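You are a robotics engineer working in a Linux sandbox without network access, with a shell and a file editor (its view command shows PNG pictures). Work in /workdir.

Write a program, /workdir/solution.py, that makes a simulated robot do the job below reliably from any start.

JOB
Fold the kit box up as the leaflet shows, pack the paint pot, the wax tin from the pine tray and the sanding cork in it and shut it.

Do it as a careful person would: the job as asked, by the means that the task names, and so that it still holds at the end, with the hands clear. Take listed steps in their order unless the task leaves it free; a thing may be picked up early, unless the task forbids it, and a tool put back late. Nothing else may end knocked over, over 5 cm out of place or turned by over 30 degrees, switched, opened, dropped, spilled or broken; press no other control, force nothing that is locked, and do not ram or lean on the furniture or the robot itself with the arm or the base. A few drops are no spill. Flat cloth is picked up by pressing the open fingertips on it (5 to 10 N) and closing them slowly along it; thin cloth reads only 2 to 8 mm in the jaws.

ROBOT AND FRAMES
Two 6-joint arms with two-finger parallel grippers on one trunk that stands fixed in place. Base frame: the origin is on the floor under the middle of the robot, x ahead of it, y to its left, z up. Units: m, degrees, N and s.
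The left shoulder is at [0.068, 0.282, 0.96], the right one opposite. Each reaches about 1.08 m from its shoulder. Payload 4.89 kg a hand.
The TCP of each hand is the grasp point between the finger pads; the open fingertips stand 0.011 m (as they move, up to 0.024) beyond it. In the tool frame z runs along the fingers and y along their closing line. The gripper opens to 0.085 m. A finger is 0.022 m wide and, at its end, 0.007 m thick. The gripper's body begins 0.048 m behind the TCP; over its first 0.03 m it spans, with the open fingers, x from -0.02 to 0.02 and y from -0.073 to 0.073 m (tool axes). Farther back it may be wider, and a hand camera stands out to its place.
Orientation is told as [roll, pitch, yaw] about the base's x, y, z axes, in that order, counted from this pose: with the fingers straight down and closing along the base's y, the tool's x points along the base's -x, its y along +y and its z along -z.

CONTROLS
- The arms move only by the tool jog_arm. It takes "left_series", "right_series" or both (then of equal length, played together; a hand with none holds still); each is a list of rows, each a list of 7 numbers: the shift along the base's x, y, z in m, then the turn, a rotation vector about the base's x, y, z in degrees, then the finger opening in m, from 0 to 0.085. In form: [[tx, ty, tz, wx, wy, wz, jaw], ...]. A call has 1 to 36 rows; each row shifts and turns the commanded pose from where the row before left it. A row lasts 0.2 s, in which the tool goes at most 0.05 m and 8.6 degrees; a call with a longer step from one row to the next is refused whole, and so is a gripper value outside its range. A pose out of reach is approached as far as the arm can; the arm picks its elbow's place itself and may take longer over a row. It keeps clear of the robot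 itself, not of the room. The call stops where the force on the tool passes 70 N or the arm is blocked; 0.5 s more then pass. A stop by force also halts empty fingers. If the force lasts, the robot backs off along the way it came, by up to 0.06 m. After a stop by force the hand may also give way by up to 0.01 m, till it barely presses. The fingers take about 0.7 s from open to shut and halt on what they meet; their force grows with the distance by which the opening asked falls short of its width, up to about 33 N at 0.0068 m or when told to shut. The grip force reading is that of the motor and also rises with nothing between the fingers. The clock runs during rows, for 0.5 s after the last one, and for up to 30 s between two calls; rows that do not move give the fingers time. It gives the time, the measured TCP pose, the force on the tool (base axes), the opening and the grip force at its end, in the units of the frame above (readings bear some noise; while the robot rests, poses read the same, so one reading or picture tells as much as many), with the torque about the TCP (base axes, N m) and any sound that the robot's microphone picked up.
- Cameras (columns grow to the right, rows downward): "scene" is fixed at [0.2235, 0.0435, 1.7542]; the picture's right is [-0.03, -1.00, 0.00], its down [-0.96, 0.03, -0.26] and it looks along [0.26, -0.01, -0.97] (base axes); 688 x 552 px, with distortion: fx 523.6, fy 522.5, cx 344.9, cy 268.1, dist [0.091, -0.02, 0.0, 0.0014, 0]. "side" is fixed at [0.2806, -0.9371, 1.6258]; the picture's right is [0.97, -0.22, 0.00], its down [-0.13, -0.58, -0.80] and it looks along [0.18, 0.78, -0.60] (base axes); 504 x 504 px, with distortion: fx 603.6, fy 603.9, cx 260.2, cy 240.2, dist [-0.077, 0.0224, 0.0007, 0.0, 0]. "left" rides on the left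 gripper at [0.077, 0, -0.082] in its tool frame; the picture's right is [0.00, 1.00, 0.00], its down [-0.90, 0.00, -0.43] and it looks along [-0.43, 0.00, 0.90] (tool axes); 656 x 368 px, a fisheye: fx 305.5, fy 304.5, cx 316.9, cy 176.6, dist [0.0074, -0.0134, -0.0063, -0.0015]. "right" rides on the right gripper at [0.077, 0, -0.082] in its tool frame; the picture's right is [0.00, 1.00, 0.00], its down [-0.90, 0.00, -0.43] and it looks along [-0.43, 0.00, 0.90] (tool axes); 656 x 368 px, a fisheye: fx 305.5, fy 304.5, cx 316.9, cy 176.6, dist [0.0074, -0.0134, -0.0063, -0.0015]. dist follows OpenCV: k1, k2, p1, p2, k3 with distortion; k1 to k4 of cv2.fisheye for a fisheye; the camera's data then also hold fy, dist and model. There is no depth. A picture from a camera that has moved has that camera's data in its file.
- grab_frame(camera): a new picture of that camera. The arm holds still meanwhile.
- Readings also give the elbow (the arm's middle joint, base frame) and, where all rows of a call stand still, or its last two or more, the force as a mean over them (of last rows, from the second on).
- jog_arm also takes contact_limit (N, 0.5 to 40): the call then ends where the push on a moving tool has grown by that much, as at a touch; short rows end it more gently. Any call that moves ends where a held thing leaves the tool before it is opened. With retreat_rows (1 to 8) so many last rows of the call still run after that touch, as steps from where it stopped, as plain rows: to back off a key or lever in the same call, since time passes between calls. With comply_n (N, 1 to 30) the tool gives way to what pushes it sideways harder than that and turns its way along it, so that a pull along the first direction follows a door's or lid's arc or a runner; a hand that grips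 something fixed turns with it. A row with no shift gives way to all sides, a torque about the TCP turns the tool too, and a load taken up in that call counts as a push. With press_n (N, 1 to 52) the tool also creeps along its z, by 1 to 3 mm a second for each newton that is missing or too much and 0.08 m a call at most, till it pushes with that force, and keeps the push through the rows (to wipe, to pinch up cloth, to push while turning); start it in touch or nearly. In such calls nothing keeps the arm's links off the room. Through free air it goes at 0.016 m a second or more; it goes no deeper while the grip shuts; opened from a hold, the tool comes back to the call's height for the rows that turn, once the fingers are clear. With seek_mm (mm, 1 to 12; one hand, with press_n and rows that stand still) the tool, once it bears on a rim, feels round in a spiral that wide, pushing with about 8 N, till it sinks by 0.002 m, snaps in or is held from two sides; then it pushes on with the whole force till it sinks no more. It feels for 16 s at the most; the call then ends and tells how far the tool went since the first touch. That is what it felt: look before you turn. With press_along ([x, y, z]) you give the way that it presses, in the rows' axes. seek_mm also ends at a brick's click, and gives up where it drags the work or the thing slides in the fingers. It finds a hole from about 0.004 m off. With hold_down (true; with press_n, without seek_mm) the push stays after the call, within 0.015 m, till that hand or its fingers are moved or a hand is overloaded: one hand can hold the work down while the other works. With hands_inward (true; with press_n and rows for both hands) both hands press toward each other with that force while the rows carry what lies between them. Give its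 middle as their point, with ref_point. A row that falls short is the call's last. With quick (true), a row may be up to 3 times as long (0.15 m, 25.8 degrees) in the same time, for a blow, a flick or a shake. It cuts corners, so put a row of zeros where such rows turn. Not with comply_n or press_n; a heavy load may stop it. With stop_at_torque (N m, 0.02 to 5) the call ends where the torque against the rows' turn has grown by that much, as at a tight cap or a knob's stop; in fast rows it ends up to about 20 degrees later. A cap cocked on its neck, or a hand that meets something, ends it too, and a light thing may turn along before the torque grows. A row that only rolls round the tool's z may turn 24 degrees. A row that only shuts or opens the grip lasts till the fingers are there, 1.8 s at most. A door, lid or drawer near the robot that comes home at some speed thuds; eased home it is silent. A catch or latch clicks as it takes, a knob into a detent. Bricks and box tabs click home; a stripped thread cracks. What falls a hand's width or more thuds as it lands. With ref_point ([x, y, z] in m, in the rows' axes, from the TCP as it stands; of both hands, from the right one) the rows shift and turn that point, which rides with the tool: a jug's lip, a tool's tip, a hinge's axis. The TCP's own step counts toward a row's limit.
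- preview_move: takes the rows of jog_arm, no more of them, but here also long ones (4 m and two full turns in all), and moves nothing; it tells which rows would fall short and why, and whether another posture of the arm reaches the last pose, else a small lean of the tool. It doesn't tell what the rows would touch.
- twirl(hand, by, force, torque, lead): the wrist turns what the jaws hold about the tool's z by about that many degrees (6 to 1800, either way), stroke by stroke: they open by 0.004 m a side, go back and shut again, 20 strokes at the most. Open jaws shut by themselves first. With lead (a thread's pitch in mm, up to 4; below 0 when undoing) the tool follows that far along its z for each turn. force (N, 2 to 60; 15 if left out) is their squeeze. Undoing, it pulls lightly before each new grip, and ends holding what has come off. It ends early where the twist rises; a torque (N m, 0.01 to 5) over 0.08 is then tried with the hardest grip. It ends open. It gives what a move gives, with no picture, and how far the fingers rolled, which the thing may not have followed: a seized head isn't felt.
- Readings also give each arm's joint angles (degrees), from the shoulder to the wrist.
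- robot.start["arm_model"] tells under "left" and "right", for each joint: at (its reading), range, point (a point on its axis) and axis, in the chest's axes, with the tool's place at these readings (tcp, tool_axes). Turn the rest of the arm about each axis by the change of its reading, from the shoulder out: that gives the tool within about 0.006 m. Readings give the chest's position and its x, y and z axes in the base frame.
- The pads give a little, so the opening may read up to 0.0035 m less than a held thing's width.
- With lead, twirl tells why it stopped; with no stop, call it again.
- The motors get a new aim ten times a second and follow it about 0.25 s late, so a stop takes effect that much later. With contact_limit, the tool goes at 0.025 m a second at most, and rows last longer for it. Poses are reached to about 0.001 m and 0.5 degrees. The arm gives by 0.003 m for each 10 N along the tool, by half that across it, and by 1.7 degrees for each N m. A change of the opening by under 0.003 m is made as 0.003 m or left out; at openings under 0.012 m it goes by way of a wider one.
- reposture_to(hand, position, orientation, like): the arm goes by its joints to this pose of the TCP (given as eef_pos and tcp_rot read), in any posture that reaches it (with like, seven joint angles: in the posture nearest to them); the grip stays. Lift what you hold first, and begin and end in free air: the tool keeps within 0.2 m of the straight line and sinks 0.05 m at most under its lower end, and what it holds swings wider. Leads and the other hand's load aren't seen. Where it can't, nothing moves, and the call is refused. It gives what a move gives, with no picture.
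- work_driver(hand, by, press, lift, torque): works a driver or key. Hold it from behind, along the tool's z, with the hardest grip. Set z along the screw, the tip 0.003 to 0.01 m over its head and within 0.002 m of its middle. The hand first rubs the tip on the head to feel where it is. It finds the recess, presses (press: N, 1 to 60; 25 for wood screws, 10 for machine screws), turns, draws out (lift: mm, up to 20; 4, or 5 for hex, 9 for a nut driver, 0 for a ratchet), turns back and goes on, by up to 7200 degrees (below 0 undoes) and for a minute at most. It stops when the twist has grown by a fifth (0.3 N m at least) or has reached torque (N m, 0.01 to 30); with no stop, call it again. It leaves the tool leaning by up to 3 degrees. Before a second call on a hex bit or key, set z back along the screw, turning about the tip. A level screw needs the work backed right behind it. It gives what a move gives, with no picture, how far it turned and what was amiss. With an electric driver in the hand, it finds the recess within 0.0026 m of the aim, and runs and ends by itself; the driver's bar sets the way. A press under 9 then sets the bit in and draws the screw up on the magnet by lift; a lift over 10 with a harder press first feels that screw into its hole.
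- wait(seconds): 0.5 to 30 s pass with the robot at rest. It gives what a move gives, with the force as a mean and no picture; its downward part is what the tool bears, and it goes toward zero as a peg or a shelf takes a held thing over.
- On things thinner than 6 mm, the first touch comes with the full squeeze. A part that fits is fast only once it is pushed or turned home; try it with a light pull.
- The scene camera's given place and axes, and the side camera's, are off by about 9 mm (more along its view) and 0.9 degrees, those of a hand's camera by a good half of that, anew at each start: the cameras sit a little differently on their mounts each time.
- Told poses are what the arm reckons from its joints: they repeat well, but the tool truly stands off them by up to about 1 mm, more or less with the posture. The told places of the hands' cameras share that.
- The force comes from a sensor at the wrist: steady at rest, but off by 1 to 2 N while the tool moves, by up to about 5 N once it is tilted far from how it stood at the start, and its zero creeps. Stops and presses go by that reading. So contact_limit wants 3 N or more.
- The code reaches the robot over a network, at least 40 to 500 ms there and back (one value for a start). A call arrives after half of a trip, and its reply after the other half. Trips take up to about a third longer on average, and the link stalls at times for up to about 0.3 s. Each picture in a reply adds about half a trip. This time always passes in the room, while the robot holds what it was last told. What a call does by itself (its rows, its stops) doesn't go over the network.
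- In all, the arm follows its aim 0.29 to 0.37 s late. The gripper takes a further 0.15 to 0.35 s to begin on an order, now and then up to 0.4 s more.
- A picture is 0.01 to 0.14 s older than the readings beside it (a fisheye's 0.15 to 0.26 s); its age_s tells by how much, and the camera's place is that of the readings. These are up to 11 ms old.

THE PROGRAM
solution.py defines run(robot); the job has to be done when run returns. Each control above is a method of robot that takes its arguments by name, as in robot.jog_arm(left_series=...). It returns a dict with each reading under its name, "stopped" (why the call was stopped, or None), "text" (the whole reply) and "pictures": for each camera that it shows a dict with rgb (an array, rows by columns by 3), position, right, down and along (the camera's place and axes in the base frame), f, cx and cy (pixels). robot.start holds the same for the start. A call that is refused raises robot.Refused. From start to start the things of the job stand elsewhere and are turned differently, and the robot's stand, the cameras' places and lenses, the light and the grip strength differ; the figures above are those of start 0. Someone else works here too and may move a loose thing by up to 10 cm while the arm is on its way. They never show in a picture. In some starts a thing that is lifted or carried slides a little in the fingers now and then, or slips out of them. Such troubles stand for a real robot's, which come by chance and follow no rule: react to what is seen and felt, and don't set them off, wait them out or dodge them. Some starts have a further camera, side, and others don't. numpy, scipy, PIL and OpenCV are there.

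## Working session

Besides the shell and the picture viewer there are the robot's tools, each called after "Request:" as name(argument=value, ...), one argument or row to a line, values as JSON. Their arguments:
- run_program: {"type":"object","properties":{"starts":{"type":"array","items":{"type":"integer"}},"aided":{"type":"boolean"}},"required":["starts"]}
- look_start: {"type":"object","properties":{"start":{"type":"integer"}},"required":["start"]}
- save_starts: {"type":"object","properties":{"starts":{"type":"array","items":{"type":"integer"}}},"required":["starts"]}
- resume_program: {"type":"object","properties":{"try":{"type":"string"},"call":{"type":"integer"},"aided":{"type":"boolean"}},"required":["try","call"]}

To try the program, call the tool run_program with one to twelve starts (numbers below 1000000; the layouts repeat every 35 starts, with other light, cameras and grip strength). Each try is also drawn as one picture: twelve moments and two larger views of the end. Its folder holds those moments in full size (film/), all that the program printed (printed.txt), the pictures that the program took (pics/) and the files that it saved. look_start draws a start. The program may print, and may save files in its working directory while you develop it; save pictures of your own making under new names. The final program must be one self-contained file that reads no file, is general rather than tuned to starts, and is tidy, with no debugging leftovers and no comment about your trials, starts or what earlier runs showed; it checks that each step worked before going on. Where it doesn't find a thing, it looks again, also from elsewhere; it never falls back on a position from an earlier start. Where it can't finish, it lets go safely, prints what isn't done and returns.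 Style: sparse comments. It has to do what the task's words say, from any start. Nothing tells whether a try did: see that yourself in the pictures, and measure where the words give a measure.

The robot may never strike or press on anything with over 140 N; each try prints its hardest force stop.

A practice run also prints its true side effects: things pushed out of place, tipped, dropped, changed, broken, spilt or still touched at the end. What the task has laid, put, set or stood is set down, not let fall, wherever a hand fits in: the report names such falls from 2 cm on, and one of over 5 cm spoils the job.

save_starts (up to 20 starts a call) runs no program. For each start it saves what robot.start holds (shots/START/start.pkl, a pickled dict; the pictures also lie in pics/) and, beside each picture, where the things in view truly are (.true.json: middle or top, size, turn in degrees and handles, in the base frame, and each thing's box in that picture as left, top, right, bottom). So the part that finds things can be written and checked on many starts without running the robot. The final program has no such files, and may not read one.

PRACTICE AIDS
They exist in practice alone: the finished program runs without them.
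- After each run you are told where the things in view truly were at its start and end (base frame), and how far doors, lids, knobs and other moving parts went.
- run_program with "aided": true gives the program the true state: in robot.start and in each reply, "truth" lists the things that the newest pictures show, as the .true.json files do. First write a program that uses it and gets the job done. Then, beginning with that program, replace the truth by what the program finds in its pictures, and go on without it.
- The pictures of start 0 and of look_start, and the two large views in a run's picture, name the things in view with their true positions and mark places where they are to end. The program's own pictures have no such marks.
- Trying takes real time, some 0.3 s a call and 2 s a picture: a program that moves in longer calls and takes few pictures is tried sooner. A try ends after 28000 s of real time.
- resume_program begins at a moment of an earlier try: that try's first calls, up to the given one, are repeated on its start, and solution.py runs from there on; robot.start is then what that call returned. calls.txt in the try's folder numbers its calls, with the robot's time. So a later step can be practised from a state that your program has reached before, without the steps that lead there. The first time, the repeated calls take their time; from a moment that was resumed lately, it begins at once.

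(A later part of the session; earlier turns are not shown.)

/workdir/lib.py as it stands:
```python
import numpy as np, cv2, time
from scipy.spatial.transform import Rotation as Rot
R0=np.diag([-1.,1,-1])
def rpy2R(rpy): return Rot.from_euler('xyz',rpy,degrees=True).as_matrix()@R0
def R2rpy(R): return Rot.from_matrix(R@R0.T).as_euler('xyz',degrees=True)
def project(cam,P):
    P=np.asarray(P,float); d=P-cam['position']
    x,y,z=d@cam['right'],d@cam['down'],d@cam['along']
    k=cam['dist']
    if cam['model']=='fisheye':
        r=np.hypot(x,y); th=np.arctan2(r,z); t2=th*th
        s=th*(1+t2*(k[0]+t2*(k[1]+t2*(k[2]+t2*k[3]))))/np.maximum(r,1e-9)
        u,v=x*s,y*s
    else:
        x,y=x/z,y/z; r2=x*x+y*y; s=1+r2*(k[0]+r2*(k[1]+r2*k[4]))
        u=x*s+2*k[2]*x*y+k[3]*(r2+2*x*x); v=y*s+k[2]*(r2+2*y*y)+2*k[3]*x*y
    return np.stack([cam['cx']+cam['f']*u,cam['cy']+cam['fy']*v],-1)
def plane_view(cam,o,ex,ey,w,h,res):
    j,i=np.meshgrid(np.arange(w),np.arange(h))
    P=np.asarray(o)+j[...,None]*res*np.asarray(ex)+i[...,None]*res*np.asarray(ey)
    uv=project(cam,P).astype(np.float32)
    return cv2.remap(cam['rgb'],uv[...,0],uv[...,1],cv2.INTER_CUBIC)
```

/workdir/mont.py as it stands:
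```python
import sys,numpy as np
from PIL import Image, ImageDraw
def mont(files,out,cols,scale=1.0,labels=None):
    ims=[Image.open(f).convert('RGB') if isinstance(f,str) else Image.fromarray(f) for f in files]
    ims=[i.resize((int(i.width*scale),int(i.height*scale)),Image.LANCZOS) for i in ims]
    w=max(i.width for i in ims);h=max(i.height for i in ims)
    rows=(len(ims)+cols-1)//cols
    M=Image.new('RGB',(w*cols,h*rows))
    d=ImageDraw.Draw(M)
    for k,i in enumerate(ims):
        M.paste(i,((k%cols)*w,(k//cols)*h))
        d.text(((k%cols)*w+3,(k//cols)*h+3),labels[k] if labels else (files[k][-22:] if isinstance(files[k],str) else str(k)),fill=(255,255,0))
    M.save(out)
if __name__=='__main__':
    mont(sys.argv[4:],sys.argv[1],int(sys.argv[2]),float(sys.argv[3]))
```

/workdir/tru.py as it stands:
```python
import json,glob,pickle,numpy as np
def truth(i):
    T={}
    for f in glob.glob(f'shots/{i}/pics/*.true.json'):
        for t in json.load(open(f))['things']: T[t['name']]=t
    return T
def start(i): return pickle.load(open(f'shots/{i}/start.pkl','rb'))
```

View /workdir/a.png

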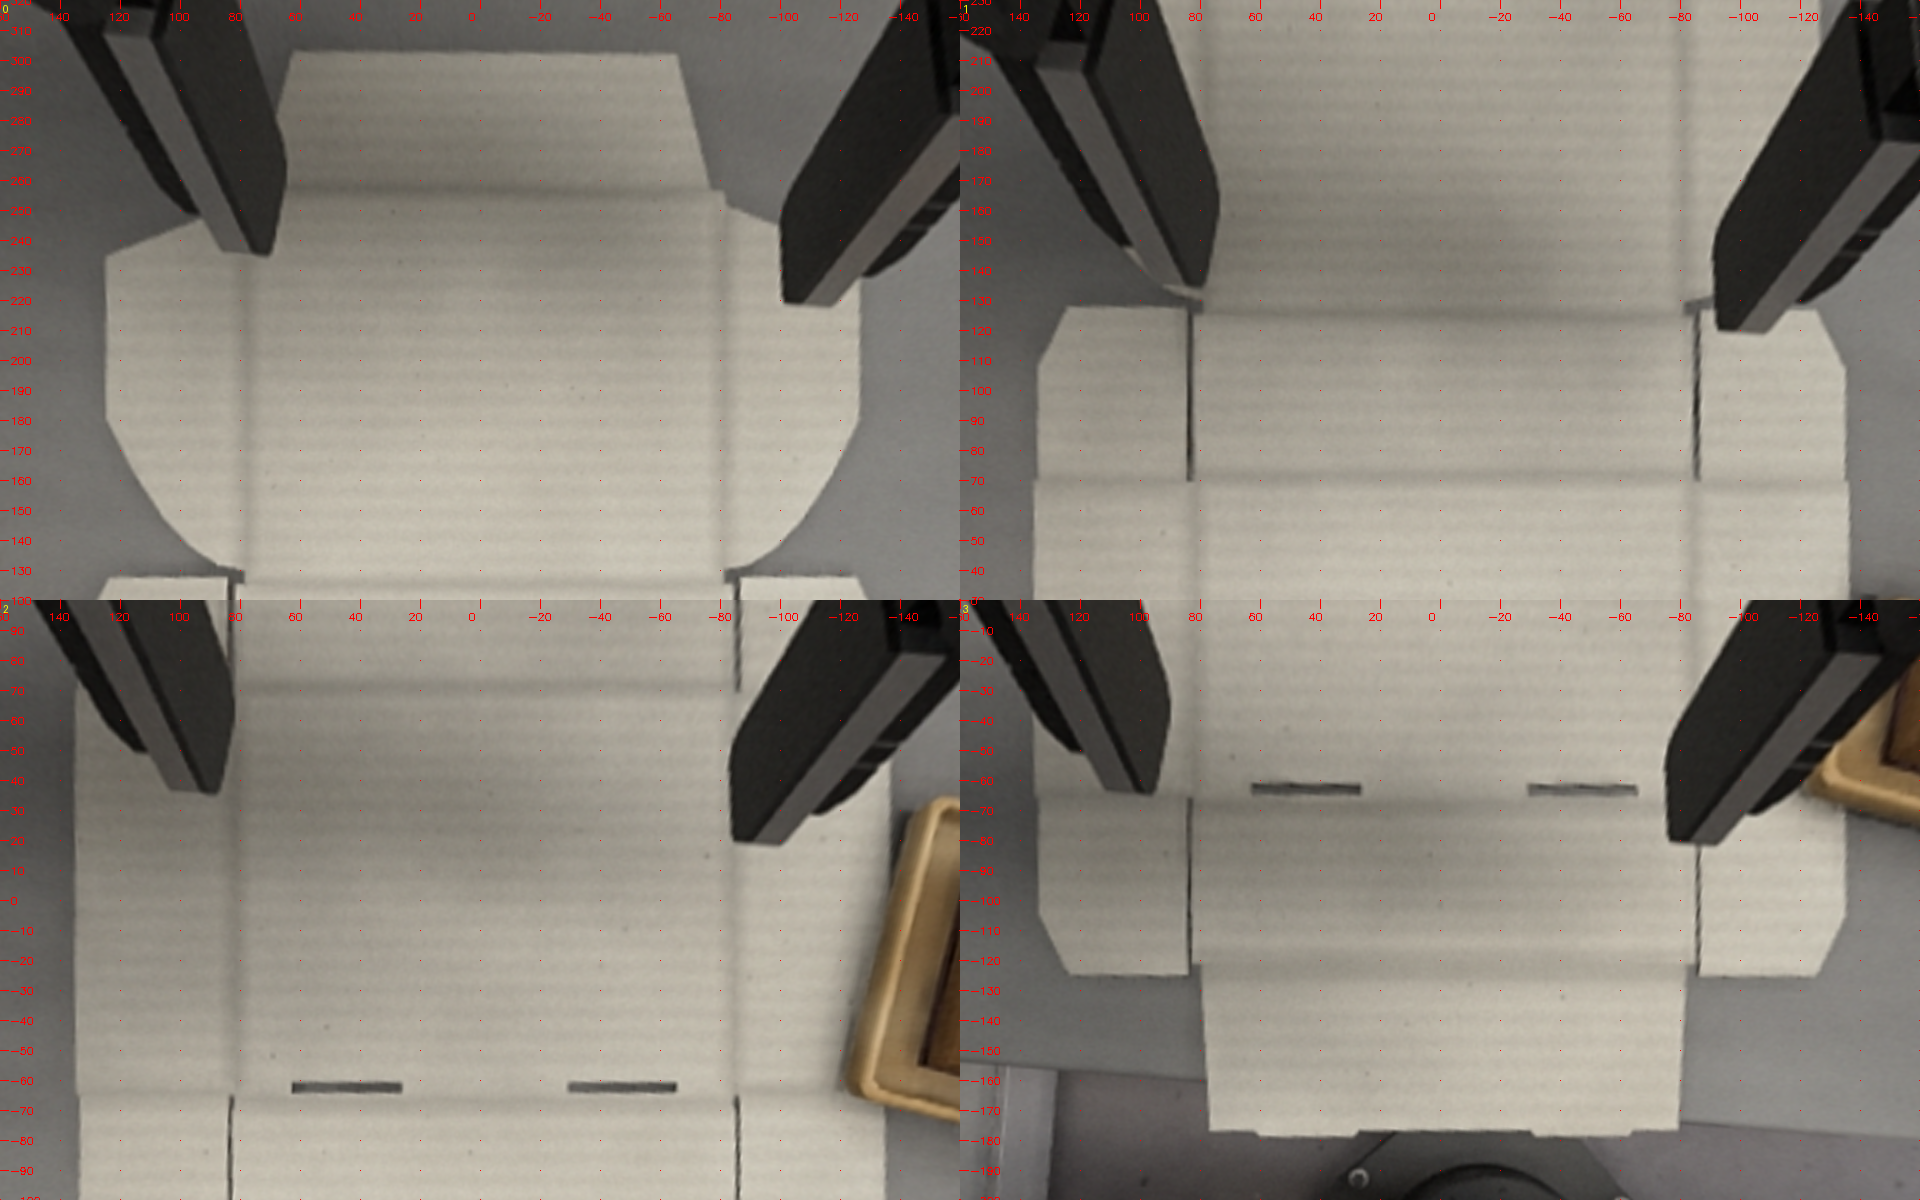

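```bash
cd /workdir
cat > base.py <<'E'
import numpy as np, pickle, time
from scipy.spatial.transform import Rotation as Rot
R0=np.diag([-1.,1,-1])
np.set_printoptions(suppress=True,precision=4,linewidth=200)
def R2rpy(R): return Rot.from_matrix(R@R0.T).as_euler('xyz',degrees=True)
def rpy2R(rpy): return Rot.from_euler('xyz',rpy,degrees=True).as_matrix()@R0
def rot(ax,deg):
    ax=np.asarray(ax,float); return Rot.from_rotvec(ax/np.linalg.norm(ax)*deg,degrees=True).as_matrix()
X,Y,Z=np.eye(3)
class Bot:
    def __init__(s,robot):
        s.r=robot; s.st=dict(robot.start); s.T={}; s.n=0
        s.jaw={h:min(0.085,s.st[h+'_opening']) if s.st[h+'_gripper_force']<5 else 0.0 for h in('left','right')}
        s.cmd={h:s.pose(h) for h in('left','right')}
        s.take(robot.start)
    def take(s,r):
        s.st.update(r)
        tr=r.get('truth')
        if tr:
            for t in (tr['things'] if isinstance(tr,dict) else tr): s.T[t['name']]=t
    def pose(s,h): return np.array(s.st[h+'_eef_pos']),rpy2R(s.st[h+'_tcp_rot'])
    def F(s,h): return np.array(s.st[h+'_contact_force'])
    def jog(s,**k):
        r=s.r.jog_arm(**k); s.take(r); s.n+=1; return r
    def path(s,step=0.04,ang=8,tip=0.024,say='',**k):
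        """left/right: lists of (tip point, R, jaw)"""
        way={h:k.pop(h) for h in('left','right') if h in k}
        n=len(next(iter(way.values())))
        cur={h:s.pose(h) for h in way}
        rows={h:[] for h in way}
        for i in range(n):
            m=1;D={}
            for h in way:
                p0,Ra=cur[h]; t1,Rb,j=way[h][i]; t0=p0+Ra[:,2]*tip
                w=Rot.from_matrix(Rb@Ra.T).as_rotvec(degrees=True)
                D[h]=(t0,np.asarray(t1),Ra,w,j)
                m=max(m,int(np.ceil(np.linalg.norm(t1-t0)/step)),int(np.ceil(np.linalg.norm(w)/ang)))
            for h in way:
                t0,t1,Ra,w,j=D[h]
                for q in range(1,m+1):
                    R=Rot.from_rotvec(w*q/m,degrees=True).as_matrix()@Ra
                    p=t0+(t1-t0)*q/m-R[:,2]*tip
                    rows[h].append([float(x) for x in list(p-cur[h][0])+list(w/m)+[j]]); cur[h]=(p,R)
        N=len(next(iter(rows.values())))
        for a in range(0,N,36):
            r=s.jog(**{h+'_series':rows[h][a:a+36] for h in way},**k)
            if r['stopped']: break
        for h in way:
            p,R=s.pose(h)
            print(f"[{s.n}] t={s.st['time_s']} {say} {h} tip",p+R[:,2]*tip,'err',np.round((p-cur[h][0])*1000,1),'F',s.F(h),'jaw',s.st[h+'_opening'],r['stopped'] or '',[l for l in r['text'].split('\n') if 'sound' in l or 'heard' in l] or '')
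        return r
    def look(s,*cams):
        for c in cams or ('scene',):
            r=s.r.grab_frame(camera=c); s.take(r); s.n+=1
        print('   ',{n[8:]:t['now'] for n,t in s.T.items() if 'now' in t and abs(t['now'])>0.7},s.T.get('kit box',{}).get('centre'),s.T.get('kit box',{}).get('yaw'),s.T.get('kit box',{}).get('tilt'))
        return r
    def frame(s):
        b=s.T['kit box']; s.Rb=rot(Z,b['yaw']+90); s.o=np.array(b['centre'][:2]+[0.74])
    def P(s,u,v,w): return s.o+s.Rb@np.array([u,v,w])/1000
E
cat > e.py <<'E'
def run(robot):
    b=Bot(robot); b.frame(); P=b.P
    RL=b.Rb@rot(X,-30)@R0; RR=b.Rb@R0
    b.path(left=[(P(0,40,60),RL,0)],right=[(P(0,-145,60),RR,0)])
    b.path(left=[(P(0,40,15),RL,0)],right=[(P(0,-150,10),RR,0)])
    r=b.path(right=[(P(0,-150,-8),RR,0)],contact_limit=4,step=0.002); print(r['text'])
    b.jog(right_series=[[0,0,0,0,0,0,0]]*3); print(b.pose('right')[0],b.F('right'))
    zt=(b.pose('right')[0][2]-0.024-0.74)*1000
    b.path(right=[(P(0,-150,5),RR,0)])
    r=b.path(left=[(P(0,40,-8),RL,0)],contact_limit=4,step=0.002)
    r=b.jog(left_series=[[0,0,0,0,0,0,0]]*4,press_n=15,press_along=[0,0,-1],hold_down=True); print(r['text'])
    b.look('side','scene')
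    b.path(right=[(P(0,-150,zt+1),RR,0)])
    b.path(right=[(P(0,-135,zt+1),RR,0)],contact_limit=4,step=0.001)
    p=b.pose('right')[0]; v0=(b.Rb.T@(p-b.o))[1]*1000; print(v0,b.F('left'))
    for a in (3,6,10,15,20,30,40,50,60,70,80,90):
        b.path(right=[(P(0,v0+53*(1-np.cos(np.radians(a))),zt+1+53*np.sin(np.radians(a))*(1 if a<25 else 0.75)),RR,0)],step=0.003,say=str(a))
        b.look('scene')
    b.path(right=[(P(0,-150,50),RR,0)])
    b.look('scene','side','left','right')
    robot.wait(seconds=5)
    b.look('scene')
E
cat base.py e.py > solution.py
```

```text
(no output)
```

Request:
run_program(
  starts=[29],
  aided=true,
)

```text
start 29: the program ran to its end; ended at 46 s after 42 calls; force stops 0; side effects: kit box is still touched; picture: runs/004_start29/film.png
truly, at the start (base frame, m): kit box middle [0.446, 0.186, 0.741], turned -90.0 degrees; paint pot middle [0.308, -0.203, 0.756], turned -24.0 degrees; kit box inside top [0.447, 0.186, 0.742], turned -90.0 degrees; wax tin middle [0.339, -0.134, 0.754], turned -24.0 degrees; sanding cork middle [0.371, -0.063, 0.754], turned -24.0 degrees; kit box left lid wing middle [0.638, 0.286, 0.741], turned to 0.0 degrees (shut 90.0, open 0.0); kit box lid middle [0.635, 0.186, 0.741], turned to 0.0 degrees (shut 90.0, open 0.0); kit box left back ear middle [0.542, 0.296, 0.741], turned to 0.0 degrees (shut 90.0, open 0.0); kit box back wall middle [0.542, 0.186, 0.741], turned to -0.0 degrees (shut 90.0, open 0.0); kit box lid flap middle [0.723, 0.186, 0.741], turned to 0.0 degrees (shut 90.0, open 0.0); kit box right lid wing middle [0.638, 0.085, 0.741], turned to 0.0 degrees (shut 90.0, open 0.0); kit box right back ear middle [0.541, 0.076, 0.741], turned to 0.0 degrees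 (shut 90.0, open 0.0); kit box left side middle [0.446, 0.296, 0.741], turned to -0.0 degrees (shut 90.0, open 0.0); pine tray middle [0.34, -0.132, 0.746], turned -24.0 degrees; yellow t-shirt middle [0.889, 0.306, 0.775], its own corners (two of the hem, then the upper outer ends) [[0.913, 0.246, 0.741], [0.866, 0.297, 0.741], [0.9, 0.412, 0.741], [0.928, 0.33, 0.741]], the middle of its top edge [0.91, 0.322, 0.817], 17% lying open; kit box right side middle [0.446, 0.076, 0.741], turned to -0.0 degrees (shut 90.0, open 0.0)
truly, at the end (base frame, m): kit box middle [0.446, 0.186, 0.741], turned -90.0 degrees; paint pot middle [0.308, -0.203, 0.756], turned -24.0 degrees; kit box inside top [0.448, 0.186, 0.742], turned -90.0 degrees; wax tin middle [0.339, -0.134, 0.754], turned -24.0 degrees; sanding cork middle [0.371, -0.063, 0.754], turned -24.0 degrees; kit box left side middle [0.446, 0.296, 0.741], turned to 0.0 degrees (shut 90.0, open 0.0); kit box right side middle [0.446, 0.076, 0.741], turned to 0.8 degrees (shut 90.0, open 0.0); kit box front wall middle [0.35, 0.186, 0.741], turned to -0.0 degrees (shut 90.0, open 0.0); kit box back wall middle [0.543, 0.186, 0.741], turned to 0.0 degrees (shut 90.0, open 0.0); kit box left back ear middle [0.542, 0.296, 0.741], turned to 0.0 degrees (shut 90.0, open 0.0); kit box left front ear middle [0.35, 0.296, 0.741], turned to -0.0 degrees (shut 90.0, open 0.0); kit box right back ear middle [0.542, 0.076, 0.741], turned to 0.0 degrees (shut 90.0, open 0.0); kit box right front ear middle [0.35, 0.076, 0.741], turned to -0.0 degrees (shut 90.0, open 0.0); kit box wall top middle [0.321, 0.186, 0.741], turned to -0.0 degrees (shut 90.0, open 0.0); kit box inner wall middle [0.293, 0.186, 0.741], turned to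 -0.0 degrees (shut 90.0, open 0.0); kit box lid middle [0.635, 0.186, 0.741], turned to -0.0 degrees (shut 90.0, open 0.0)
truly, parts that move: kit box left lid wing turns from 90 (shut) to 0 (open) degrees: 0 at the start, 0 to 0 on the way, 0 at the end; kit box lid turns from 90 (shut) to 0 (open) degrees: 0 at the start, 0 to 0 on the way, -0 at the end; kit box left back ear turns from 90 (shut) to 0 (open) degrees: 0 at the start, 0 to 0 on the way, 0 at the end; kit box back wall turns from 90 (shut) to 0 (open) degrees: -0 at the start, -0 to -0 on the way, 0 at the end; kit box lid flap turns from 90 (shut) to 0 (open) degrees: 0 at the start, 0 to 0 on the way, 0 at the end; kit box right lid wing turns from 90 (shut) to 0 (open) degrees: 0 at the start, 0 to 0 on the way, 0 at the end; kit box right back ear turns from 90 (shut) to 0 (open) degrees: 0 at the start, 0 to 0 on the way, 0 at the end; kit box left side turns from 90 (shut) to 0 (open) degrees: -0 at the start, -0 to -0 on the way, 0 at the end
0, 0.0, 0.0002], [0.0, 1.0, 0.0001], [-0.0002, -0.0001, 1.0]]
    {} [0.446, 0.186, 0.741] -90.0 0
[10] t=14.0  right tip [0.4463 0.036  0.7408] err [ 0.4 -0.  -0.2] F [-0.3 -0.5 -0.1] jaw 0.0  
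[11] t=17.5  right tip [0.4457 0.045  0.7411] err [-0.2 -6.   0.1] F [-0.3 -1.6 -0.3] jaw 0.0 stopped in row 14 (right hand): the force on the tool changed by as much as was asked; the commanded pose now lies on the row's line, as far along as the tool got 
-141.0 [-2.5 -0.4 16. ]
[12] t=18.6 3 right tip [0.446  0.0451 0.7432] err [-0.1  0.  -0.6] F [-1.1 -2.4 -0.5] jaw 0.0  
    {'right side': 2.1} [0.446, 0.186, 0.741] -90.0 0
[14] t=20.1 6 right tip [0.4468 0.0456 0.7477] err [0.7 0.2 1.2] F [-0.2 -0.1  0. ] jaw 0.0  
    {'right side': 0.8} [0.446, 0.186, 0.741] -90.0 0
[16] t=21.4 10 right tip [0.4452 0.0458 0.7497] err [-0.8 -0.  -0.5] F [-0.1 -0.3 -0.1] jaw 0.0  
    {'right side': 0.8} [0.446, 0.186, 0.741] -90.0 0
[18] t=23.0 15 right tip [0.4463 0.0466 0.7549] err [ 0.3 -0.2  0.2] F [-0.3 -0.1 -0.2] jaw 0.0  
    {'right side': 0.8} [0.446, 0.186, 0.741] -90.0 0
[20] t=24.5 20 right tip [0.4463 0.0481 0.7592] err [ 0.3 -0.1  0.1] F [-0.3 -0.5  0.1] jaw 0.0  
    {'right side': 0.8} [0.446, 0.186, 0.741] -90.0 0
[22] t=26.2 30 right tip [0.446  0.0519 0.7603] err [ 0.  -0.2 -0.6] F [ 0.3 -0.3 -0.2] jaw 0.0  
    {'right side': 0.8} [0.446, 0.186, 0.741] -90.0 0
[24] t=27.9 40 right tip [0.4462 0.0574 0.7666] err [ 0.1 -0.1  0. ] F [ 0.  -0.1 -0.4] jaw 0.0  
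    {'right side': 0.8} [0.446, 0.186, 0.741] -90.0 0
[26] t=29.6 50 right tip [0.4456 0.0645 0.7718] err [-0.4  0.6  0.3] F [-0.5 -0.4  0. ] jaw 0.0  
    {'right side': 0.8} [0.446, 0.186, 0.741] -90.0 0
[28] t=31.4 60 right tip [0.4463 0.0718 0.7752] err [ 0.3  0.3 -0.2] F [-0.1 -0.4 -0.2] jaw 0.0  
    {'right side': 0.8} [0.446, 0.186, 0.741] -90.0 0
[30] t=33.1 70 right tip [0.4462 0.0794 0.7785] err [ 0.1 -0.6  0.1] F [ 0.2 -0.2 -0.3] jaw 0.0  
    {'right side': 0.8} [0.446, 0.186, 0.741] -90.0 0
[32] t=35.1 80 right tip [0.4458 0.0889 0.7797] err [-0.2  0.1 -0.4] F [-0.3 -0.6  0.1] jaw 0.0  
    {'right side': 0.8} [0.446, 0.186, 0.741] -90.0 0
[34] t=37.1 90 right tip [0.4456 0.0983 0.7812] err [-0.4  0.3  0.5] F [ 0.  -0.6  0. ] jaw 0.0  
    {'right side': 0.8} [0.446, 0.186, 0.741] -90.0 0
[36] t=38.7  right tip [0.4467 0.0356 0.79  ] err [ 0.6 -0.4 -0. ] F [ 0.1 -0.2 -0.2] jaw 0.0  
    {'right side': 0.8} [0.446, 0.186, 0.741] -90.0 0
    {'right side': 0.8} [0.446, 0.186, 0.741] -90.0 0
```

```bash
cd /workdir; grep -v -e chest -e joint -e elbow runs/004_start29/printed.txt | head -42; head -12 runs/004_start29/calls.txt | cut -c1-200
```

```text
[1] t=2.4  left tip [0.4457 0.2263 0.7998] err [-0.3  0.3 -0.2] F [0.3 0.4 0.4] jaw 0.0  
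[1] t=2.4  right tip [0.4459 0.0409 0.7998] err [ 0.  -0.  -0.2] F [0.  0.2 0.2] jaw 0.0  
[2] t=3.6  left tip [0.4461 0.226  0.7547] err [ 0.1 -0.  -0.3] F [0.2 0.7 0.6] jaw 0.0  
[2] t=3.6  right tip [0.4463 0.0359 0.7505] err [ 0.2 -0.2  0.5] F [-0.4  0.1  0.1] jaw 0.0  
[3] t=5.9  right tip [0.4465 0.0362 0.74  ] err [0.5 0.1 8. ] F [ 0.  -0.1  1.1] jaw 0.0 stopped in row 8 (right hand): the force on the tool changed by as much as was asked; the commanded pose now lies on the row's line, as far along as the tool got 
time_s: 5.9
left_eef_pos: [0.4457, 0.2378, 0.7757]
left_tcp_rot: [-30.1, 0.0, 0.0]
left_contact_force: [0.1, 0.6, 0.5]
left_ft_torque: [-0.04, 0.03, -0.02]
left_opening: 0.0
left_gripper_force: 36.3
right_eef_pos: [0.4465, 0.0361, 0.764]
right_tcp_rot: [0.2, -0.1, -0.1]
right_contact_force: [0.0, -0.1, 1.1]
right_ft_torque: [0.04, -0.03, 0.01]
right_opening: 0.0
right_gripper_force: 35.8
stopped in row 8 (right hand): the force on the tool changed by as much as was asked; the commanded pose now lies on the row's line, as far along as the tool got
[0.4464 0.036  0.764 ] [ 0.  -0.3  0.6]
[5] t=8.3  right tip [0.4455 0.0357 0.745 ] err [-0.4 -0.3  0. ] F [-0.2  0.  -0.3] jaw 0.0  
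[6] t=10.7  left tip [0.4459 0.2261 0.7437] err [-0.1  0.1 11.7] F [0.4 0.1 1.4] jaw 0.0 stopped in row 8 (left hand): the force on the tool changed by as much as was asked; the commanded pose now lies on the row's line, as far along as the tool got 
time_s: 12.3
left_eef_pos: [0.4458, 0.238, 0.7633]
left_tcp_rot: [-30.3, 0.0, 0.0]
left_contact_force: [-2.3, -0.4, 13.5]
left_mean force: [-1.87, -0.09, 11.23]
left_still pressing with: 15
left_ft_torque: [-0.16, 0.05, -0.01]
left_opening: 0.0
left_gripper_force: 36.2
right_eef_pos: [0.4455, 0.0357, 0.769]
right_tcp_rot: [0.0, 0.2, 0.4]
right_contact_force: [-0.2, 0.1, -0.1]
right_mean force: [-0.14, 0.01, -0.13]
right_ft_torque: [0.0, -0.02, -0.01]
right_opening: 0.0
right_gripper_force: 36.7
    {} [0.446, 0.186, 0.741] -90.0 0
[10] t=14.0  right tip [0.4463 0.036  0.7408] err [ 0.4 -0.  -0.2] F [-0.3 -0.5 -0.1] jaw 0.0  
[11] t=17.5  right tip [0.4457 0.045  0.7411] err [-0.2 -6.   0.1] F [-0.3 -1.6 -0.3] jaw 0.0 stopped in row 14 (right hand): the force on the tool changed by as much as was asked; the commanded pose now lies on the row's line, as far along as the tool got 
-141.0 [-2.5 -0.4 16. ]
1 2.4 s jog_arm
2 3.6 s jog_arm
3 5.9 s jog_arm
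4 7.3 s jog_arm
5 8.3 s jog_arm
6 10.7 s jog_arm
7 12.3 s jog_arm
8 12.6 s grab_frame
9 12.9 s grab_frame
10 14.0 s jog_arm
11 17.5 s jog_arm
12 18.6 s jog_arm
```

View /workdir/runs/004_start29/film.png

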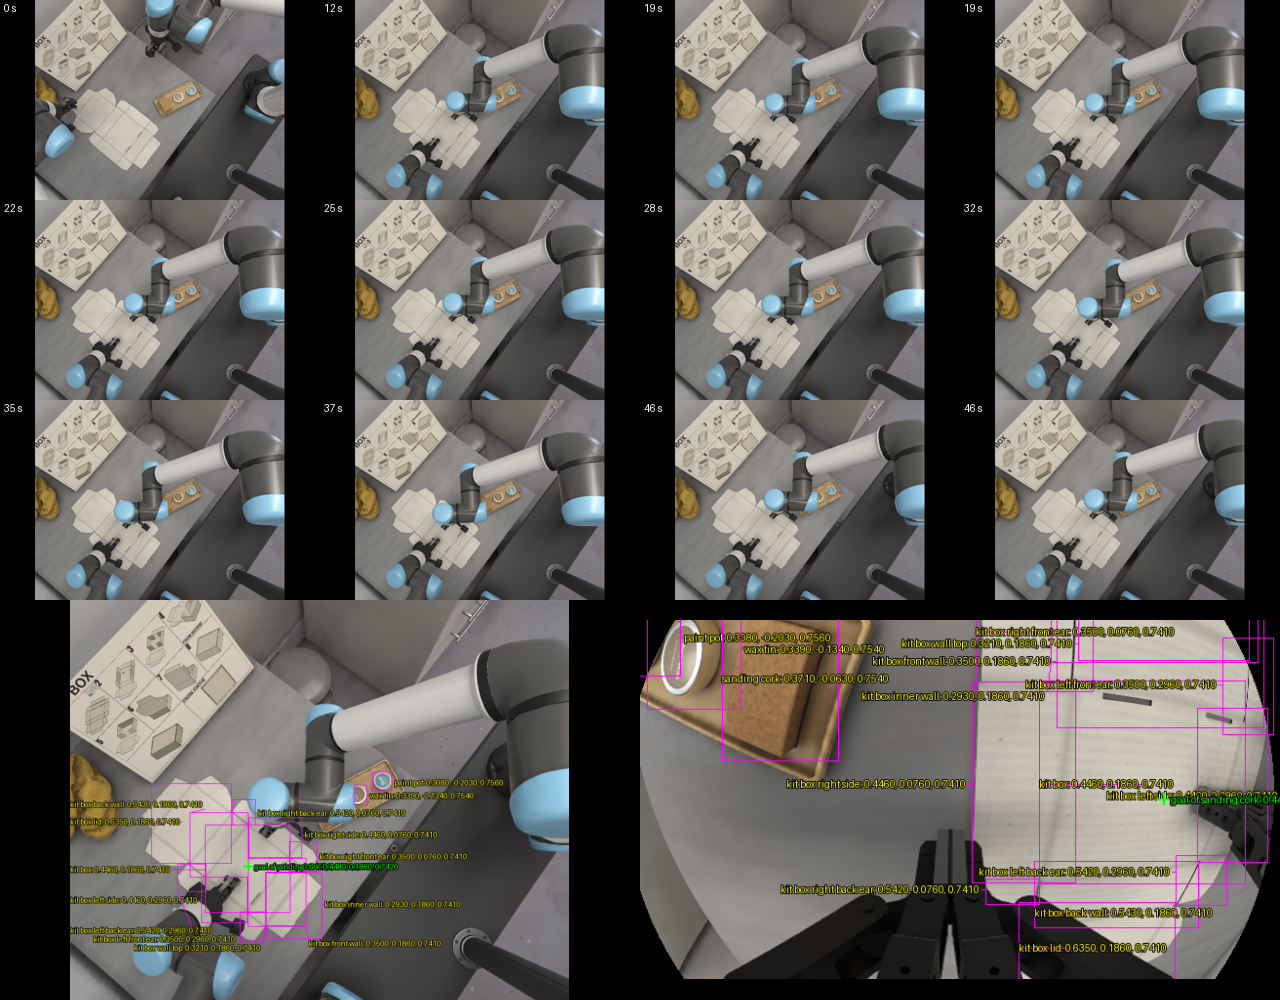

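```bash
cd /workdir; cat > e.py <<'E'
def run(robot):
    b=Bot(robot); b.frame(); P=b.P
    RL=b.Rb@rot(X,-30)@R0; RR=b.Rb@R0
    b.path(left=[(P(0,40,60),RL,0)],right=[(P(0,-145,60),RR,0)])
    b.path(left=[(P(0,40,8),RL,0)],right=[(P(0,-148,5),RR,0)])
    r=b.path(left=[(P(0,40,-8),RL,0)],contact_limit=4,step=0.002)
    r=b.jog(left_series=[[0,0,0,0,0,0,0]]*4,press_n=25,press_along=[0,0,-1],hold_down=True)
    b.path(right=[(P(0,-148,0.3),RR,0)])
    b.path(right=[(P(0,-135,0.3),RR,0)],contact_limit=4,step=0.001)
    p=b.pose('right')[0]; v0=(b.Rb.T@(p-b.o))[1]*1000; print(v0,b.F('left'))
    b.path(right=[(P(0,v0+1.5,0.0),RR,0)])
    for a in (3,6,10,15,20,30,40,50):
        b.path(right=[(P(0,v0+2+53*(1-np.cos(np.radians(a))),53*np.sin(np.radians(a))*(1 if a<25 else 0.9)),RR,0)],step=0.002,say=str(a))
        b.look('scene')
    b.path(right=[(P(0,-150,30),RR,0)])
    b.look('scene','right')
    robot.wait(seconds=5)
    b.look('right')
E
cat base.py e.py > solution.py
```

```text
(no output)
```

Request:
run_program(
  starts=[29],
  aided=true,
)

```text
start 29: the program ran to its end; ended at 33 s after 28 calls; force stops 0; side effects: kit box is still touched; picture: runs/005_start29/film.png
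truly, at the start (base frame, m): kit box middle [0.446, 0.186, 0.741], turned -90.0 degrees; paint pot middle [0.308, -0.203, 0.756], turned -24.0 degrees; kit box inside top [0.447, 0.186, 0.742], turned -90.0 degrees; wax tin middle [0.339, -0.134, 0.754], turned -24.0 degrees; sanding cork middle [0.371, -0.063, 0.754], turned -24.0 degrees; kit box left lid wing middle [0.638, 0.286, 0.741], turned to 0.0 degrees (shut 90.0, open 0.0); kit box lid middle [0.635, 0.186, 0.741], turned to 0.0 degrees (shut 90.0, open 0.0); kit box left back ear middle [0.542, 0.296, 0.741], turned to 0.0 degrees (shut 90.0, open 0.0); kit box back wall middle [0.542, 0.186, 0.741], turned to -0.0 degrees (shut 90.0, open 0.0); kit box lid flap middle [0.723, 0.186, 0.741], turned to 0.0 degrees (shut 90.0, open 0.0); kit box right lid wing middle [0.638, 0.085, 0.741], turned to 0.0 degrees (shut 90.0, open 0.0); kit box right back ear middle [0.541, 0.076, 0.741], turned to 0.0 degrees (shut 90.0, open 0.0); kit box left side middle [0.446, 0.296, 0.741], turned to -0.0 degrees (shut 90.0, open 0.0); pine tray middle [0.34, -0.132, 0.746], turned -24.0 degrees; yellow t-shirt middle [0.889, 0.306, 0.775], its own corners (two of the hem, then the upper outer ends) [[0.913, 0.246, 0.741], [0.866, 0.297, 0.741], [0.9, 0.412, 0.741], [0.928, 0.33, 0.741]], the middle of its top edge [0.91, 0.322, 0.817], 17% lying open; kit box right side middle [0.446, 0.076, 0.741], turned to -0.0 degrees (shut 90.0, open 0.0)
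truly, at the end (base frame, m): kit box middle [0.447, 0.186, 0.741], turned -90.0 degrees; paint pot middle [0.308, -0.203, 0.756], turned -24.0 degrees; kit box inside top [0.448, 0.186, 0.742], turned -90.0 degrees; wax tin middle [0.339, -0.134, 0.754], turned -24.0 degrees; sanding cork middle [0.371, -0.063, 0.754], turned -24.0 degrees; kit box left side middle [0.447, 0.296, 0.741], turned to 0.0 degrees (shut 90.0, open 0.0); kit box right side middle [0.446, 0.076, 0.741], turned to 0.0 degrees (shut 90.0, open 0.0); kit box front wall middle [0.35, 0.186, 0.741], turned to -0.0 degrees (shut 90.0, open 0.0); kit box back wall middle [0.543, 0.186, 0.741], turned to 0.0 degrees (shut 90.0, open 0.0); kit box left back ear middle [0.542, 0.296, 0.741], turned to 0.0 degrees (shut 90.0, open 0.0); kit box left front ear middle [0.35, 0.296, 0.741], turned to -0.0 degrees (shut 90.0, open 0.0); kit box right front ear middle [0.35, 0.076, 0.741], turned to -0.0 degrees (shut 90.0, open 0.0); kit box right back ear middle [0.542, 0.076, 0.741], turned to 0.0 degrees (shut 90.0, open 0.0); kit box wall top middle [0.321, 0.186, 0.741], turned to -0.0 degrees (shut 90.0, open 0.0); kit box inner wall middle [0.293, 0.186, 0.741], turned to -0.0 degrees (shut 90.0, open 0.0); kit box lid middle [0.635, 0.186, 0.741], turned to -0.0 degrees (shut 90.0, open 0.0)
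truly, parts that move: kit box left lid wing turns from 90 (shut) to 0 (open) degrees: 0 at the start, 0 to 0 on the way, 0 at the end; kit box lid turns from 90 (shut) to 0 (open) degrees: 0 at the start, 0 to 0 on the way, -0 at the end; kit box left back ear turns from 90 (shut) to 0 (open) degrees: 0 at the start, 0 to 0 on the way, 0 at the end; kit box back wall turns from 90 (shut) to 0 (open) degrees: -0 at the start, -0 to -0 on the way, 0 at the end; kit box lid flap turns from 90 (shut) to 0 (open) degrees: 0 at the start, 0 to 0 on the way, 0 at the end; kit box right lid wing turns from 90 (shut) to 0 (open) degrees: 0 at the start, 0 to 0 on the way, 0 at the end; kit box right back ear turns from 90 (shut) to 0 (open) degrees: 0 at the start, 0 to 0 on the way, 0 at the end; kit box left side turns from 90 (shut) to 0 (open) degrees: -0 at the start, -0 to -0 on the way, 0 at the end
[1] t=2.4  left tip [0.4457 0.2263 0.7998] err [-0.3  0.3 -0.2] F [0.3 0.4 0.4] jaw 0.0  
[1] t=2.4  right tip [0.4459 0.0409 0.7998] err [ 0.  -0.  -0.2] F [0.  0.2 0.2] jaw 0.0  
[2] t=3.6  left tip [0.4463 0.2261 0.7477] err [ 0.3  0.1 -0.3] F [0.2 0.7 0.5] jaw 0.0  
[2] t=3.6  right tip [0.4463 0.0381 0.7453] err [ 0.2 -0.   0.3] F [-0.3  0.1  0. ] jaw 0.0  
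[3] t=5.3  left tip [0.4461 0.2259 0.7438] err [ 0.1 -0.1 11.8] F [0.3 0.6 1.2] jaw 0.0 stopped in row 5 (left hand): the force on the tool changed by as much as was asked; the commanded pose now lies on the row's line, as far along as the tool got 
[5] t=8.0  right tip [0.4458 0.0384 0.7399] err [-0.1  0.4 -0.4] F [-0.3  0.2  0.3] jaw 0.0  
[6] t=9.9  right tip [0.4458 0.0423 0.7397] err [-0.2 -8.7 -0.6] F [-0.3 -1.2  1. ] jaw 0.0 stopped in row 6 (right hand): the force on the tool changed by as much as was asked; the commanded pose now lies on the row's line, as far along as the tool got 
-143.7 [-3.9 -0.2 24.6]
[7] t=10.9  right tip [0.4459 0.0439 0.7403] err [0.  0.1 0.3] F [ 0.  -0.5  0.1] jaw 0.0  
[8] t=12.2 3 right tip [0.4464 0.0443 0.7424] err [ 0.2 -0.1 -0.4] F [ 0.   0.  -0.1] jaw 0.0  
    {} [0.446, 0.186, 0.741] -90.0 0
[10] t=13.7 6 right tip [0.4459 0.0439 0.7457] err [ 0.  -0.7  0.2] F [-0.4 -0.2 -0.4] jaw 0.0  
    {} [0.446, 0.186, 0.741] -90.0 0
[12] t=15.2 10 right tip [0.446  0.0455 0.7498] err [0.1 0.4 0.6] F [-0.4 -0.3  0. ] jaw 0.0  
    {} [0.446, 0.186, 0.741] -90.0 0
[14] t=16.8 15 right tip [0.4465 0.0459 0.7535] err [ 0.4 -0.4 -0.2] F [-0.1 -0.4 -0.6] jaw 0.0  
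    {} [0.446, 0.186, 0.741] -90.0 0
[16] t=18.5 20 right tip [0.4455 0.048  0.7577] err [-0.6  0.7 -0.4] F [ 0.  -0.4 -0.5] jaw 0.0  
    {} [0.446, 0.186, 0.741] -90.0 0
[18] t=20.5 30 right tip [0.4462 0.0509 0.7645] err [ 0.2 -0.5  0.6] F [ 0.1 -0.3 -0.1] jaw 0.0  
    {} [0.446, 0.186, 0.741] -90.0 0
[20] t=22.6 40 right tip [0.4463 0.057  0.77  ] err [ 0.3  0.3 -0.7] F [-0.2 -0.1 -0.3] jaw 0.0  
    {} [0.446, 0.186, 0.741] -90.0 0
[22] t=24.8 50 right tip [0.4457 0.0628 0.7763] err [-0.3 -0.4 -0.2] F [-0.3 -0.3 -0.6] jaw 0.0  
    {} [0.446, 0.186, 0.741] -90.0 0
[24] t=26.2  right tip [0.4462 0.0358 0.7704] err [ 0.1 -0.1  0.4] F [0.  0.  0.1] jaw 0.0  
    {} [0.446, 0.186, 0.741] -90.0 0
    {} [0.447, 0.186, 0.741] -90.0 0
```

```bash
cd /workdir; cat > e.py <<'E'
def run(robot):
    b=Bot(robot); b.frame(); P=b.P
    RL=b.Rb@rot(X,-30)@R0; RR=b.Rb@R0
    b.path(left=[(P(0,40,60),RL,0)],right=[(P(0,-145,60),RR,0)])
    b.path(left=[(P(0,40,8),RL,0)],right=[(P(0,-148,5),RR,0)])
    r=b.path(left=[(P(0,40,-8),RL,0)],contact_limit=4,step=0.002)
    r=b.jog(left_series=[[0,0,0,0,0,0,0]]*4,press_n=25,press_along=[0,0,-1],hold_down=True)
    b.path(right=[(P(0,-146,0.0),RR,0)])
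    b.path(right=[(P(0,-139,0.0),RR,0)],step=0.001,press_n=2)
    print(b.F('left'))
    v=b.Rb@Y
    def rel(d,n=4,**k):
        b.jog(right_series=[list(np.array(d)/n/1000)+[0,0,0,0]]*n,**k); p,R=b.pose('right')
        print((p+R[:,2]*.024-b.o)*1000,b.F('right'),b.F('left'),b.st['stopped'])
    for i in range(8):
        rel([0,0,3],press_n=6,press_along=list(v))
        b.look('scene')
    b.path(right=[(P(0,-150,30),RR,0)])
    b.look('scene','right')
    robot.wait(seconds=5)
    b.look('right')
E
cat base.py e.py > solution.py
```

```text
(no output)
```

Request:
run_program(
  starts=[29],
  aided=true,
)

```text
start 29: the program ran to its end; ended at 34 s after 27 calls; force stops 0; side effects: kit box is still touched; picture: runs/006_start29/film.png
truly, at the start (base frame, m): kit box middle [0.446, 0.186, 0.741], turned -90.0 degrees; paint pot middle [0.308, -0.203, 0.756], turned -24.0 degrees; kit box inside top [0.447, 0.186, 0.742], turned -90.0 degrees; wax tin middle [0.339, -0.134, 0.754], turned -24.0 degrees; sanding cork middle [0.371, -0.063, 0.754], turned -24.0 degrees; kit box left lid wing middle [0.638, 0.286, 0.741], turned to 0.0 degrees (shut 90.0, open 0.0); kit box lid middle [0.635, 0.186, 0.741], turned to 0.0 degrees (shut 90.0, open 0.0); kit box left back ear middle [0.542, 0.296, 0.741], turned to 0.0 degrees (shut 90.0, open 0.0); kit box back wall middle [0.542, 0.186, 0.741], turned to -0.0 degrees (shut 90.0, open 0.0); kit box lid flap middle [0.723, 0.186, 0.741], turned to 0.0 degrees (shut 90.0, open 0.0); kit box right lid wing middle [0.638, 0.085, 0.741], turned to 0.0 degrees (shut 90.0, open 0.0); kit box right back ear middle [0.541, 0.076, 0.741], turned to 0.0 degrees (shut 90.0, open 0.0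); kit box left side middle [0.446, 0.296, 0.741], turned to -0.0 degrees (shut 90.0, open 0.0); pine tray middle [0.34, -0.132, 0.746], turned -24.0 degrees; yellow t-shirt middle [0.889, 0.306, 0.775], its own corners (two of the hem, then the upper outer ends) [[0.913, 0.246, 0.741], [0.866, 0.297, 0.741], [0.9, 0.412, 0.741], [0.928, 0.33, 0.741]], the middle of its top edge [0.91, 0.322, 0.817], 17% lying open; kit box right side middle [0.446, 0.076, 0.741], turned to -0.0 degrees (shut 90.0, open 0.0)
truly, at the end (base frame, m): kit box middle [0.447, 0.186, 0.741], turned -90.0 degrees; paint pot middle [0.308, -0.203, 0.756], turned -24.0 degrees; kit box inside top [0.448, 0.186, 0.742], turned -90.0 degrees; wax tin middle [0.339, -0.134, 0.754], turned -24.0 degrees; sanding cork middle [0.371, -0.063, 0.754], turned -24.0 degrees; kit box left side middle [0.447, 0.297, 0.741], turned to 0.0 degrees (shut 90.0, open 0.0); kit box right side middle [0.447, 0.076, 0.742], turned to 2.8 degrees (shut 90.0, open 0.0); kit box back wall middle [0.543, 0.186, 0.741], turned to 0.0 degrees (shut 90.0, open 0.0); kit box front wall middle [0.35, 0.186, 0.741], turned to -0.0 degrees (shut 90.0, open 0.0); kit box left back ear middle [0.542, 0.296, 0.741], turned to 0.0 degrees (shut 90.0, open 0.0); kit box left front ear middle [0.35, 0.296, 0.741], turned to -0.0 degrees (shut 90.0, open 0.0); kit box right front ear middle [0.35, 0.077, 0.742], turned to -0.0 degrees (shut 90.0, open 0.0); kit box right back ear middle [0.542, 0.077, 0.742], turned to 0.0 degrees (shut 90.0, open 0.0); kit box wall top middle [0.322, 0.187, 0.741], turned to -0.0 degrees (shut 90.0, open 0.0); kit box inner wall middle [0.293, 0.187, 0.741], turned to -0.0 degrees (shut 90.0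, open 0.0); kit box lid middle [0.635, 0.186, 0.741], turned to -0.0 degrees (shut 90.0, open 0.0)
truly, parts that move: kit box left lid wing turns from 90 (shut) to 0 (open) degrees: 0 at the start, 0 to 0 on the way, 0 at the end; kit box lid turns from 90 (shut) to 0 (open) degrees: 0 at the start, 0 to 0 on the way, -0 at the end; kit box left back ear turns from 90 (shut) to 0 (open) degrees: 0 at the start, 0 to 0 on the way, 0 at the end; kit box back wall turns from 90 (shut) to 0 (open) degrees: -0 at the start, -0 to -0 on the way, 0 at the end; kit box lid flap turns from 90 (shut) to 0 (open) degrees: 0 at the start, 0 to 0 on the way, 0 at the end; kit box right lid wing turns from 90 (shut) to 0 (open) degrees: 0 at the start, 0 to 0 on the way, 0 at the end; kit box right back ear turns from 90 (shut) to 0 (open) degrees: 0 at the start, 0 to 0 on the way, 0 at the end; kit box left side turns from 90 (shut) to 0 (open) degrees: -0 at the start, -0 to -0 on the way, 0 at the end
[1] t=2.4  left tip [0.446  0.2266 0.7999] err [-0.1  0.6 -0.1] F [0.3 0.8 0.1] jaw 0.0  
[1] t=2.4  right tip [0.446  0.0415 0.7996] err [ 0.1  0.6 -0.4] F [ 0.1  0.6 -0.2] jaw 0.0  
[2] t=3.6  left tip [0.4457 0.2253 0.7478] err [-0.2 -0.7 -0.2] F [0.3 0.8 0.5] jaw 0.0  
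[2] t=3.6  right tip [0.4462 0.0372 0.7458] err [ 0.2 -0.9  0.8] F [-0.3  0.1  0. ] jaw 0.0  
[3] t=5.3  left tip [0.446  0.2255 0.7439] err [ 0.1 -0.5 11.9] F [-0.1  1.   1.1] jaw 0.0 stopped in row 5 (left hand): the force on the tool changed by as much as was asked; the commanded pose now lies on the row's line, as far along as the tool got 
[5] t=7.9  right tip [0.446  0.0401 0.7399] err [-0.1 -0.  -0.1] F [-0.1 -0.2  0.6] jaw 0.0  
[6] t=10.2  right tip [0.4458 0.0445 0.74  ] err [-0.1 -2.3  0. ] F [ 0.6 -7.6  0.9] jaw 0.0  
[-4.2 -0.3 24.9]
[  -0.1422 -141.2675    2.4006] [ 2.7 -6.2  0. ] [-4.4  0.2 25.2] None
    {'right side': 2.7} [0.446, 0.186, 0.741] -90.0 0
[  -0.284  -141.3255    5.4005] [ 1.  -3.7 -0.5] [-4.2  0.2 24.9] None
    {'right side': 6.0} [0.446, 0.186, 0.741] -90.0 0
[  -0.1841 -140.8674    8.4007] [ 1.1 -4.7 -0.5] [-4.   0.2 25.3] None
    {'right side': 9.2} [0.446, 0.186, 0.741] -90.0 0
[  -0.626  -139.8673   11.5009] [-0.5 -4.5 -0.9] [-4.1  0.7 25. ] None
    {'right side': 12.3} [0.446, 0.186, 0.741] -90.0 0
[  -0.226  -139.0673   14.7009] [-1.  -4.8 -1.2] [-3.7  0.6 24.9] None
    {'right side': 15.9} [0.446, 0.186, 0.741] -90.0 0
[  -0.6839 -136.8836   18.6003] [-0.2  0.  -0.5] [-3.4  0.2 24.8] None
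    {'right side': 2.8} [0.446, 0.186, 0.741] -90.0 0
[  -0.5838 -130.6419   22.4002] [ 0.   0.  -0.1] [-3.4  0.5 24.9] None
    {'right side': 2.8} [0.446, 0.186, 0.741] -90.0 0
[  -0.0838 -125.0419   25.1002] [ 0.2 -0.4  0. ] [-3.5  0.5 24.8] None
    {'right side': 2.8} [0.446, 0.186, 0.741] -90.0 0
[23] t=26.8  right tip [0.4454 0.0362 0.7701] err [-0.5  0.2  0.1] F [ 0.3 -0.1  0.1] jaw 0.0  
    {'right side': 2.8} [0.447, 0.186, 0.741] -90.0 0
    {'right side': 2.8} [0.447, 0.186, 0.741] -90.0 0
```

```bash
cd /workdir; cat > e.py <<'E'
def run(robot):
    b=Bot(robot); b.frame(); P=b.P
    RL=b.Rb@rot(X,-30)@R0; RR=b.Rb@R0
    b.path(left=[(P(0,40,60),RL,0)],right=[(P(0,-145,60),RR,0)])
    b.path(left=[(P(0,40,8),RL,0)],right=[(P(0,-148,5),RR,0)])
    r=b.path(left=[(P(0,40,-8),RL,0)],contact_limit=4,step=0.002)
    r=b.jog(left_series=[[0,0,0,0,0,0,0]]*4,press_n=25,press_along=[0,0,-1],hold_down=True)
    b.path(right=[(P(0,-146,0.0),RR,0)])
    b.path(right=[(P(0,-138,0.0),RR,0)],step=0.002,press_n=2)
    v=b.Rb@Y
    def rel(rows,**k):
        b.jog(right_series=[list(np.array(d)/1000)+[0,0,0,0] for d in rows],**k); p,R=b.pose('right')
        print((p+R[:,2]*.024-b.o)*1000,b.F('right'),b.F('left'),b.st['stopped'])
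    rel([[0,0,0]]*2); rel([[0,0,0]]*2)
    A=np.radians(np.arange(0,41,4)); pts=np.c_[0*A,53*(1-np.cos(A)),53*np.sin(A)]
    D=np.diff(pts,axis=0)
    rel(D[:5]); b.look('right')
    rel(D[5:]); b.look('right')
    b.path(right=[(P(0,-150,30),RR,0)])
    b.look('right')
    def arc(a,r=40): 
        a=np.radians(a); return P(0,-83.5-r*np.cos(a)-4.5,1+r*np.sin(a))
    RT=b.Rb@rot(X,40)@R0
    b.path(right=[(P(0,-150,4),RT,0),(P(0,-130,4),RT,0),(arc(20),RT,0),(arc(40),RT,0),(arc(60),RT,0)],step=0.006)
    b.look('right')
    b.path(right=[(P(0,-150,20),RR,0)]); b.look('right')
    for top in (90,110,130,150,165):
        b.path(right=[(arc(a),RR,0) for a in list(range(40,top,10))+[top]],step=0.01,say=str(top)); b.look('right')
        b.path(right=[(arc(a),RR,0) for a in list(range(top,30,-10))]+[(P(0,-150,25),RR,0)],step=0.01); b.look('right')
    robot.wait(seconds=10)
    b.look('right')
    robot.wait(seconds=30)
    b.look('right','side','scene')
E
cat base.py e.py > solution.py
```

```text
(no output)
```

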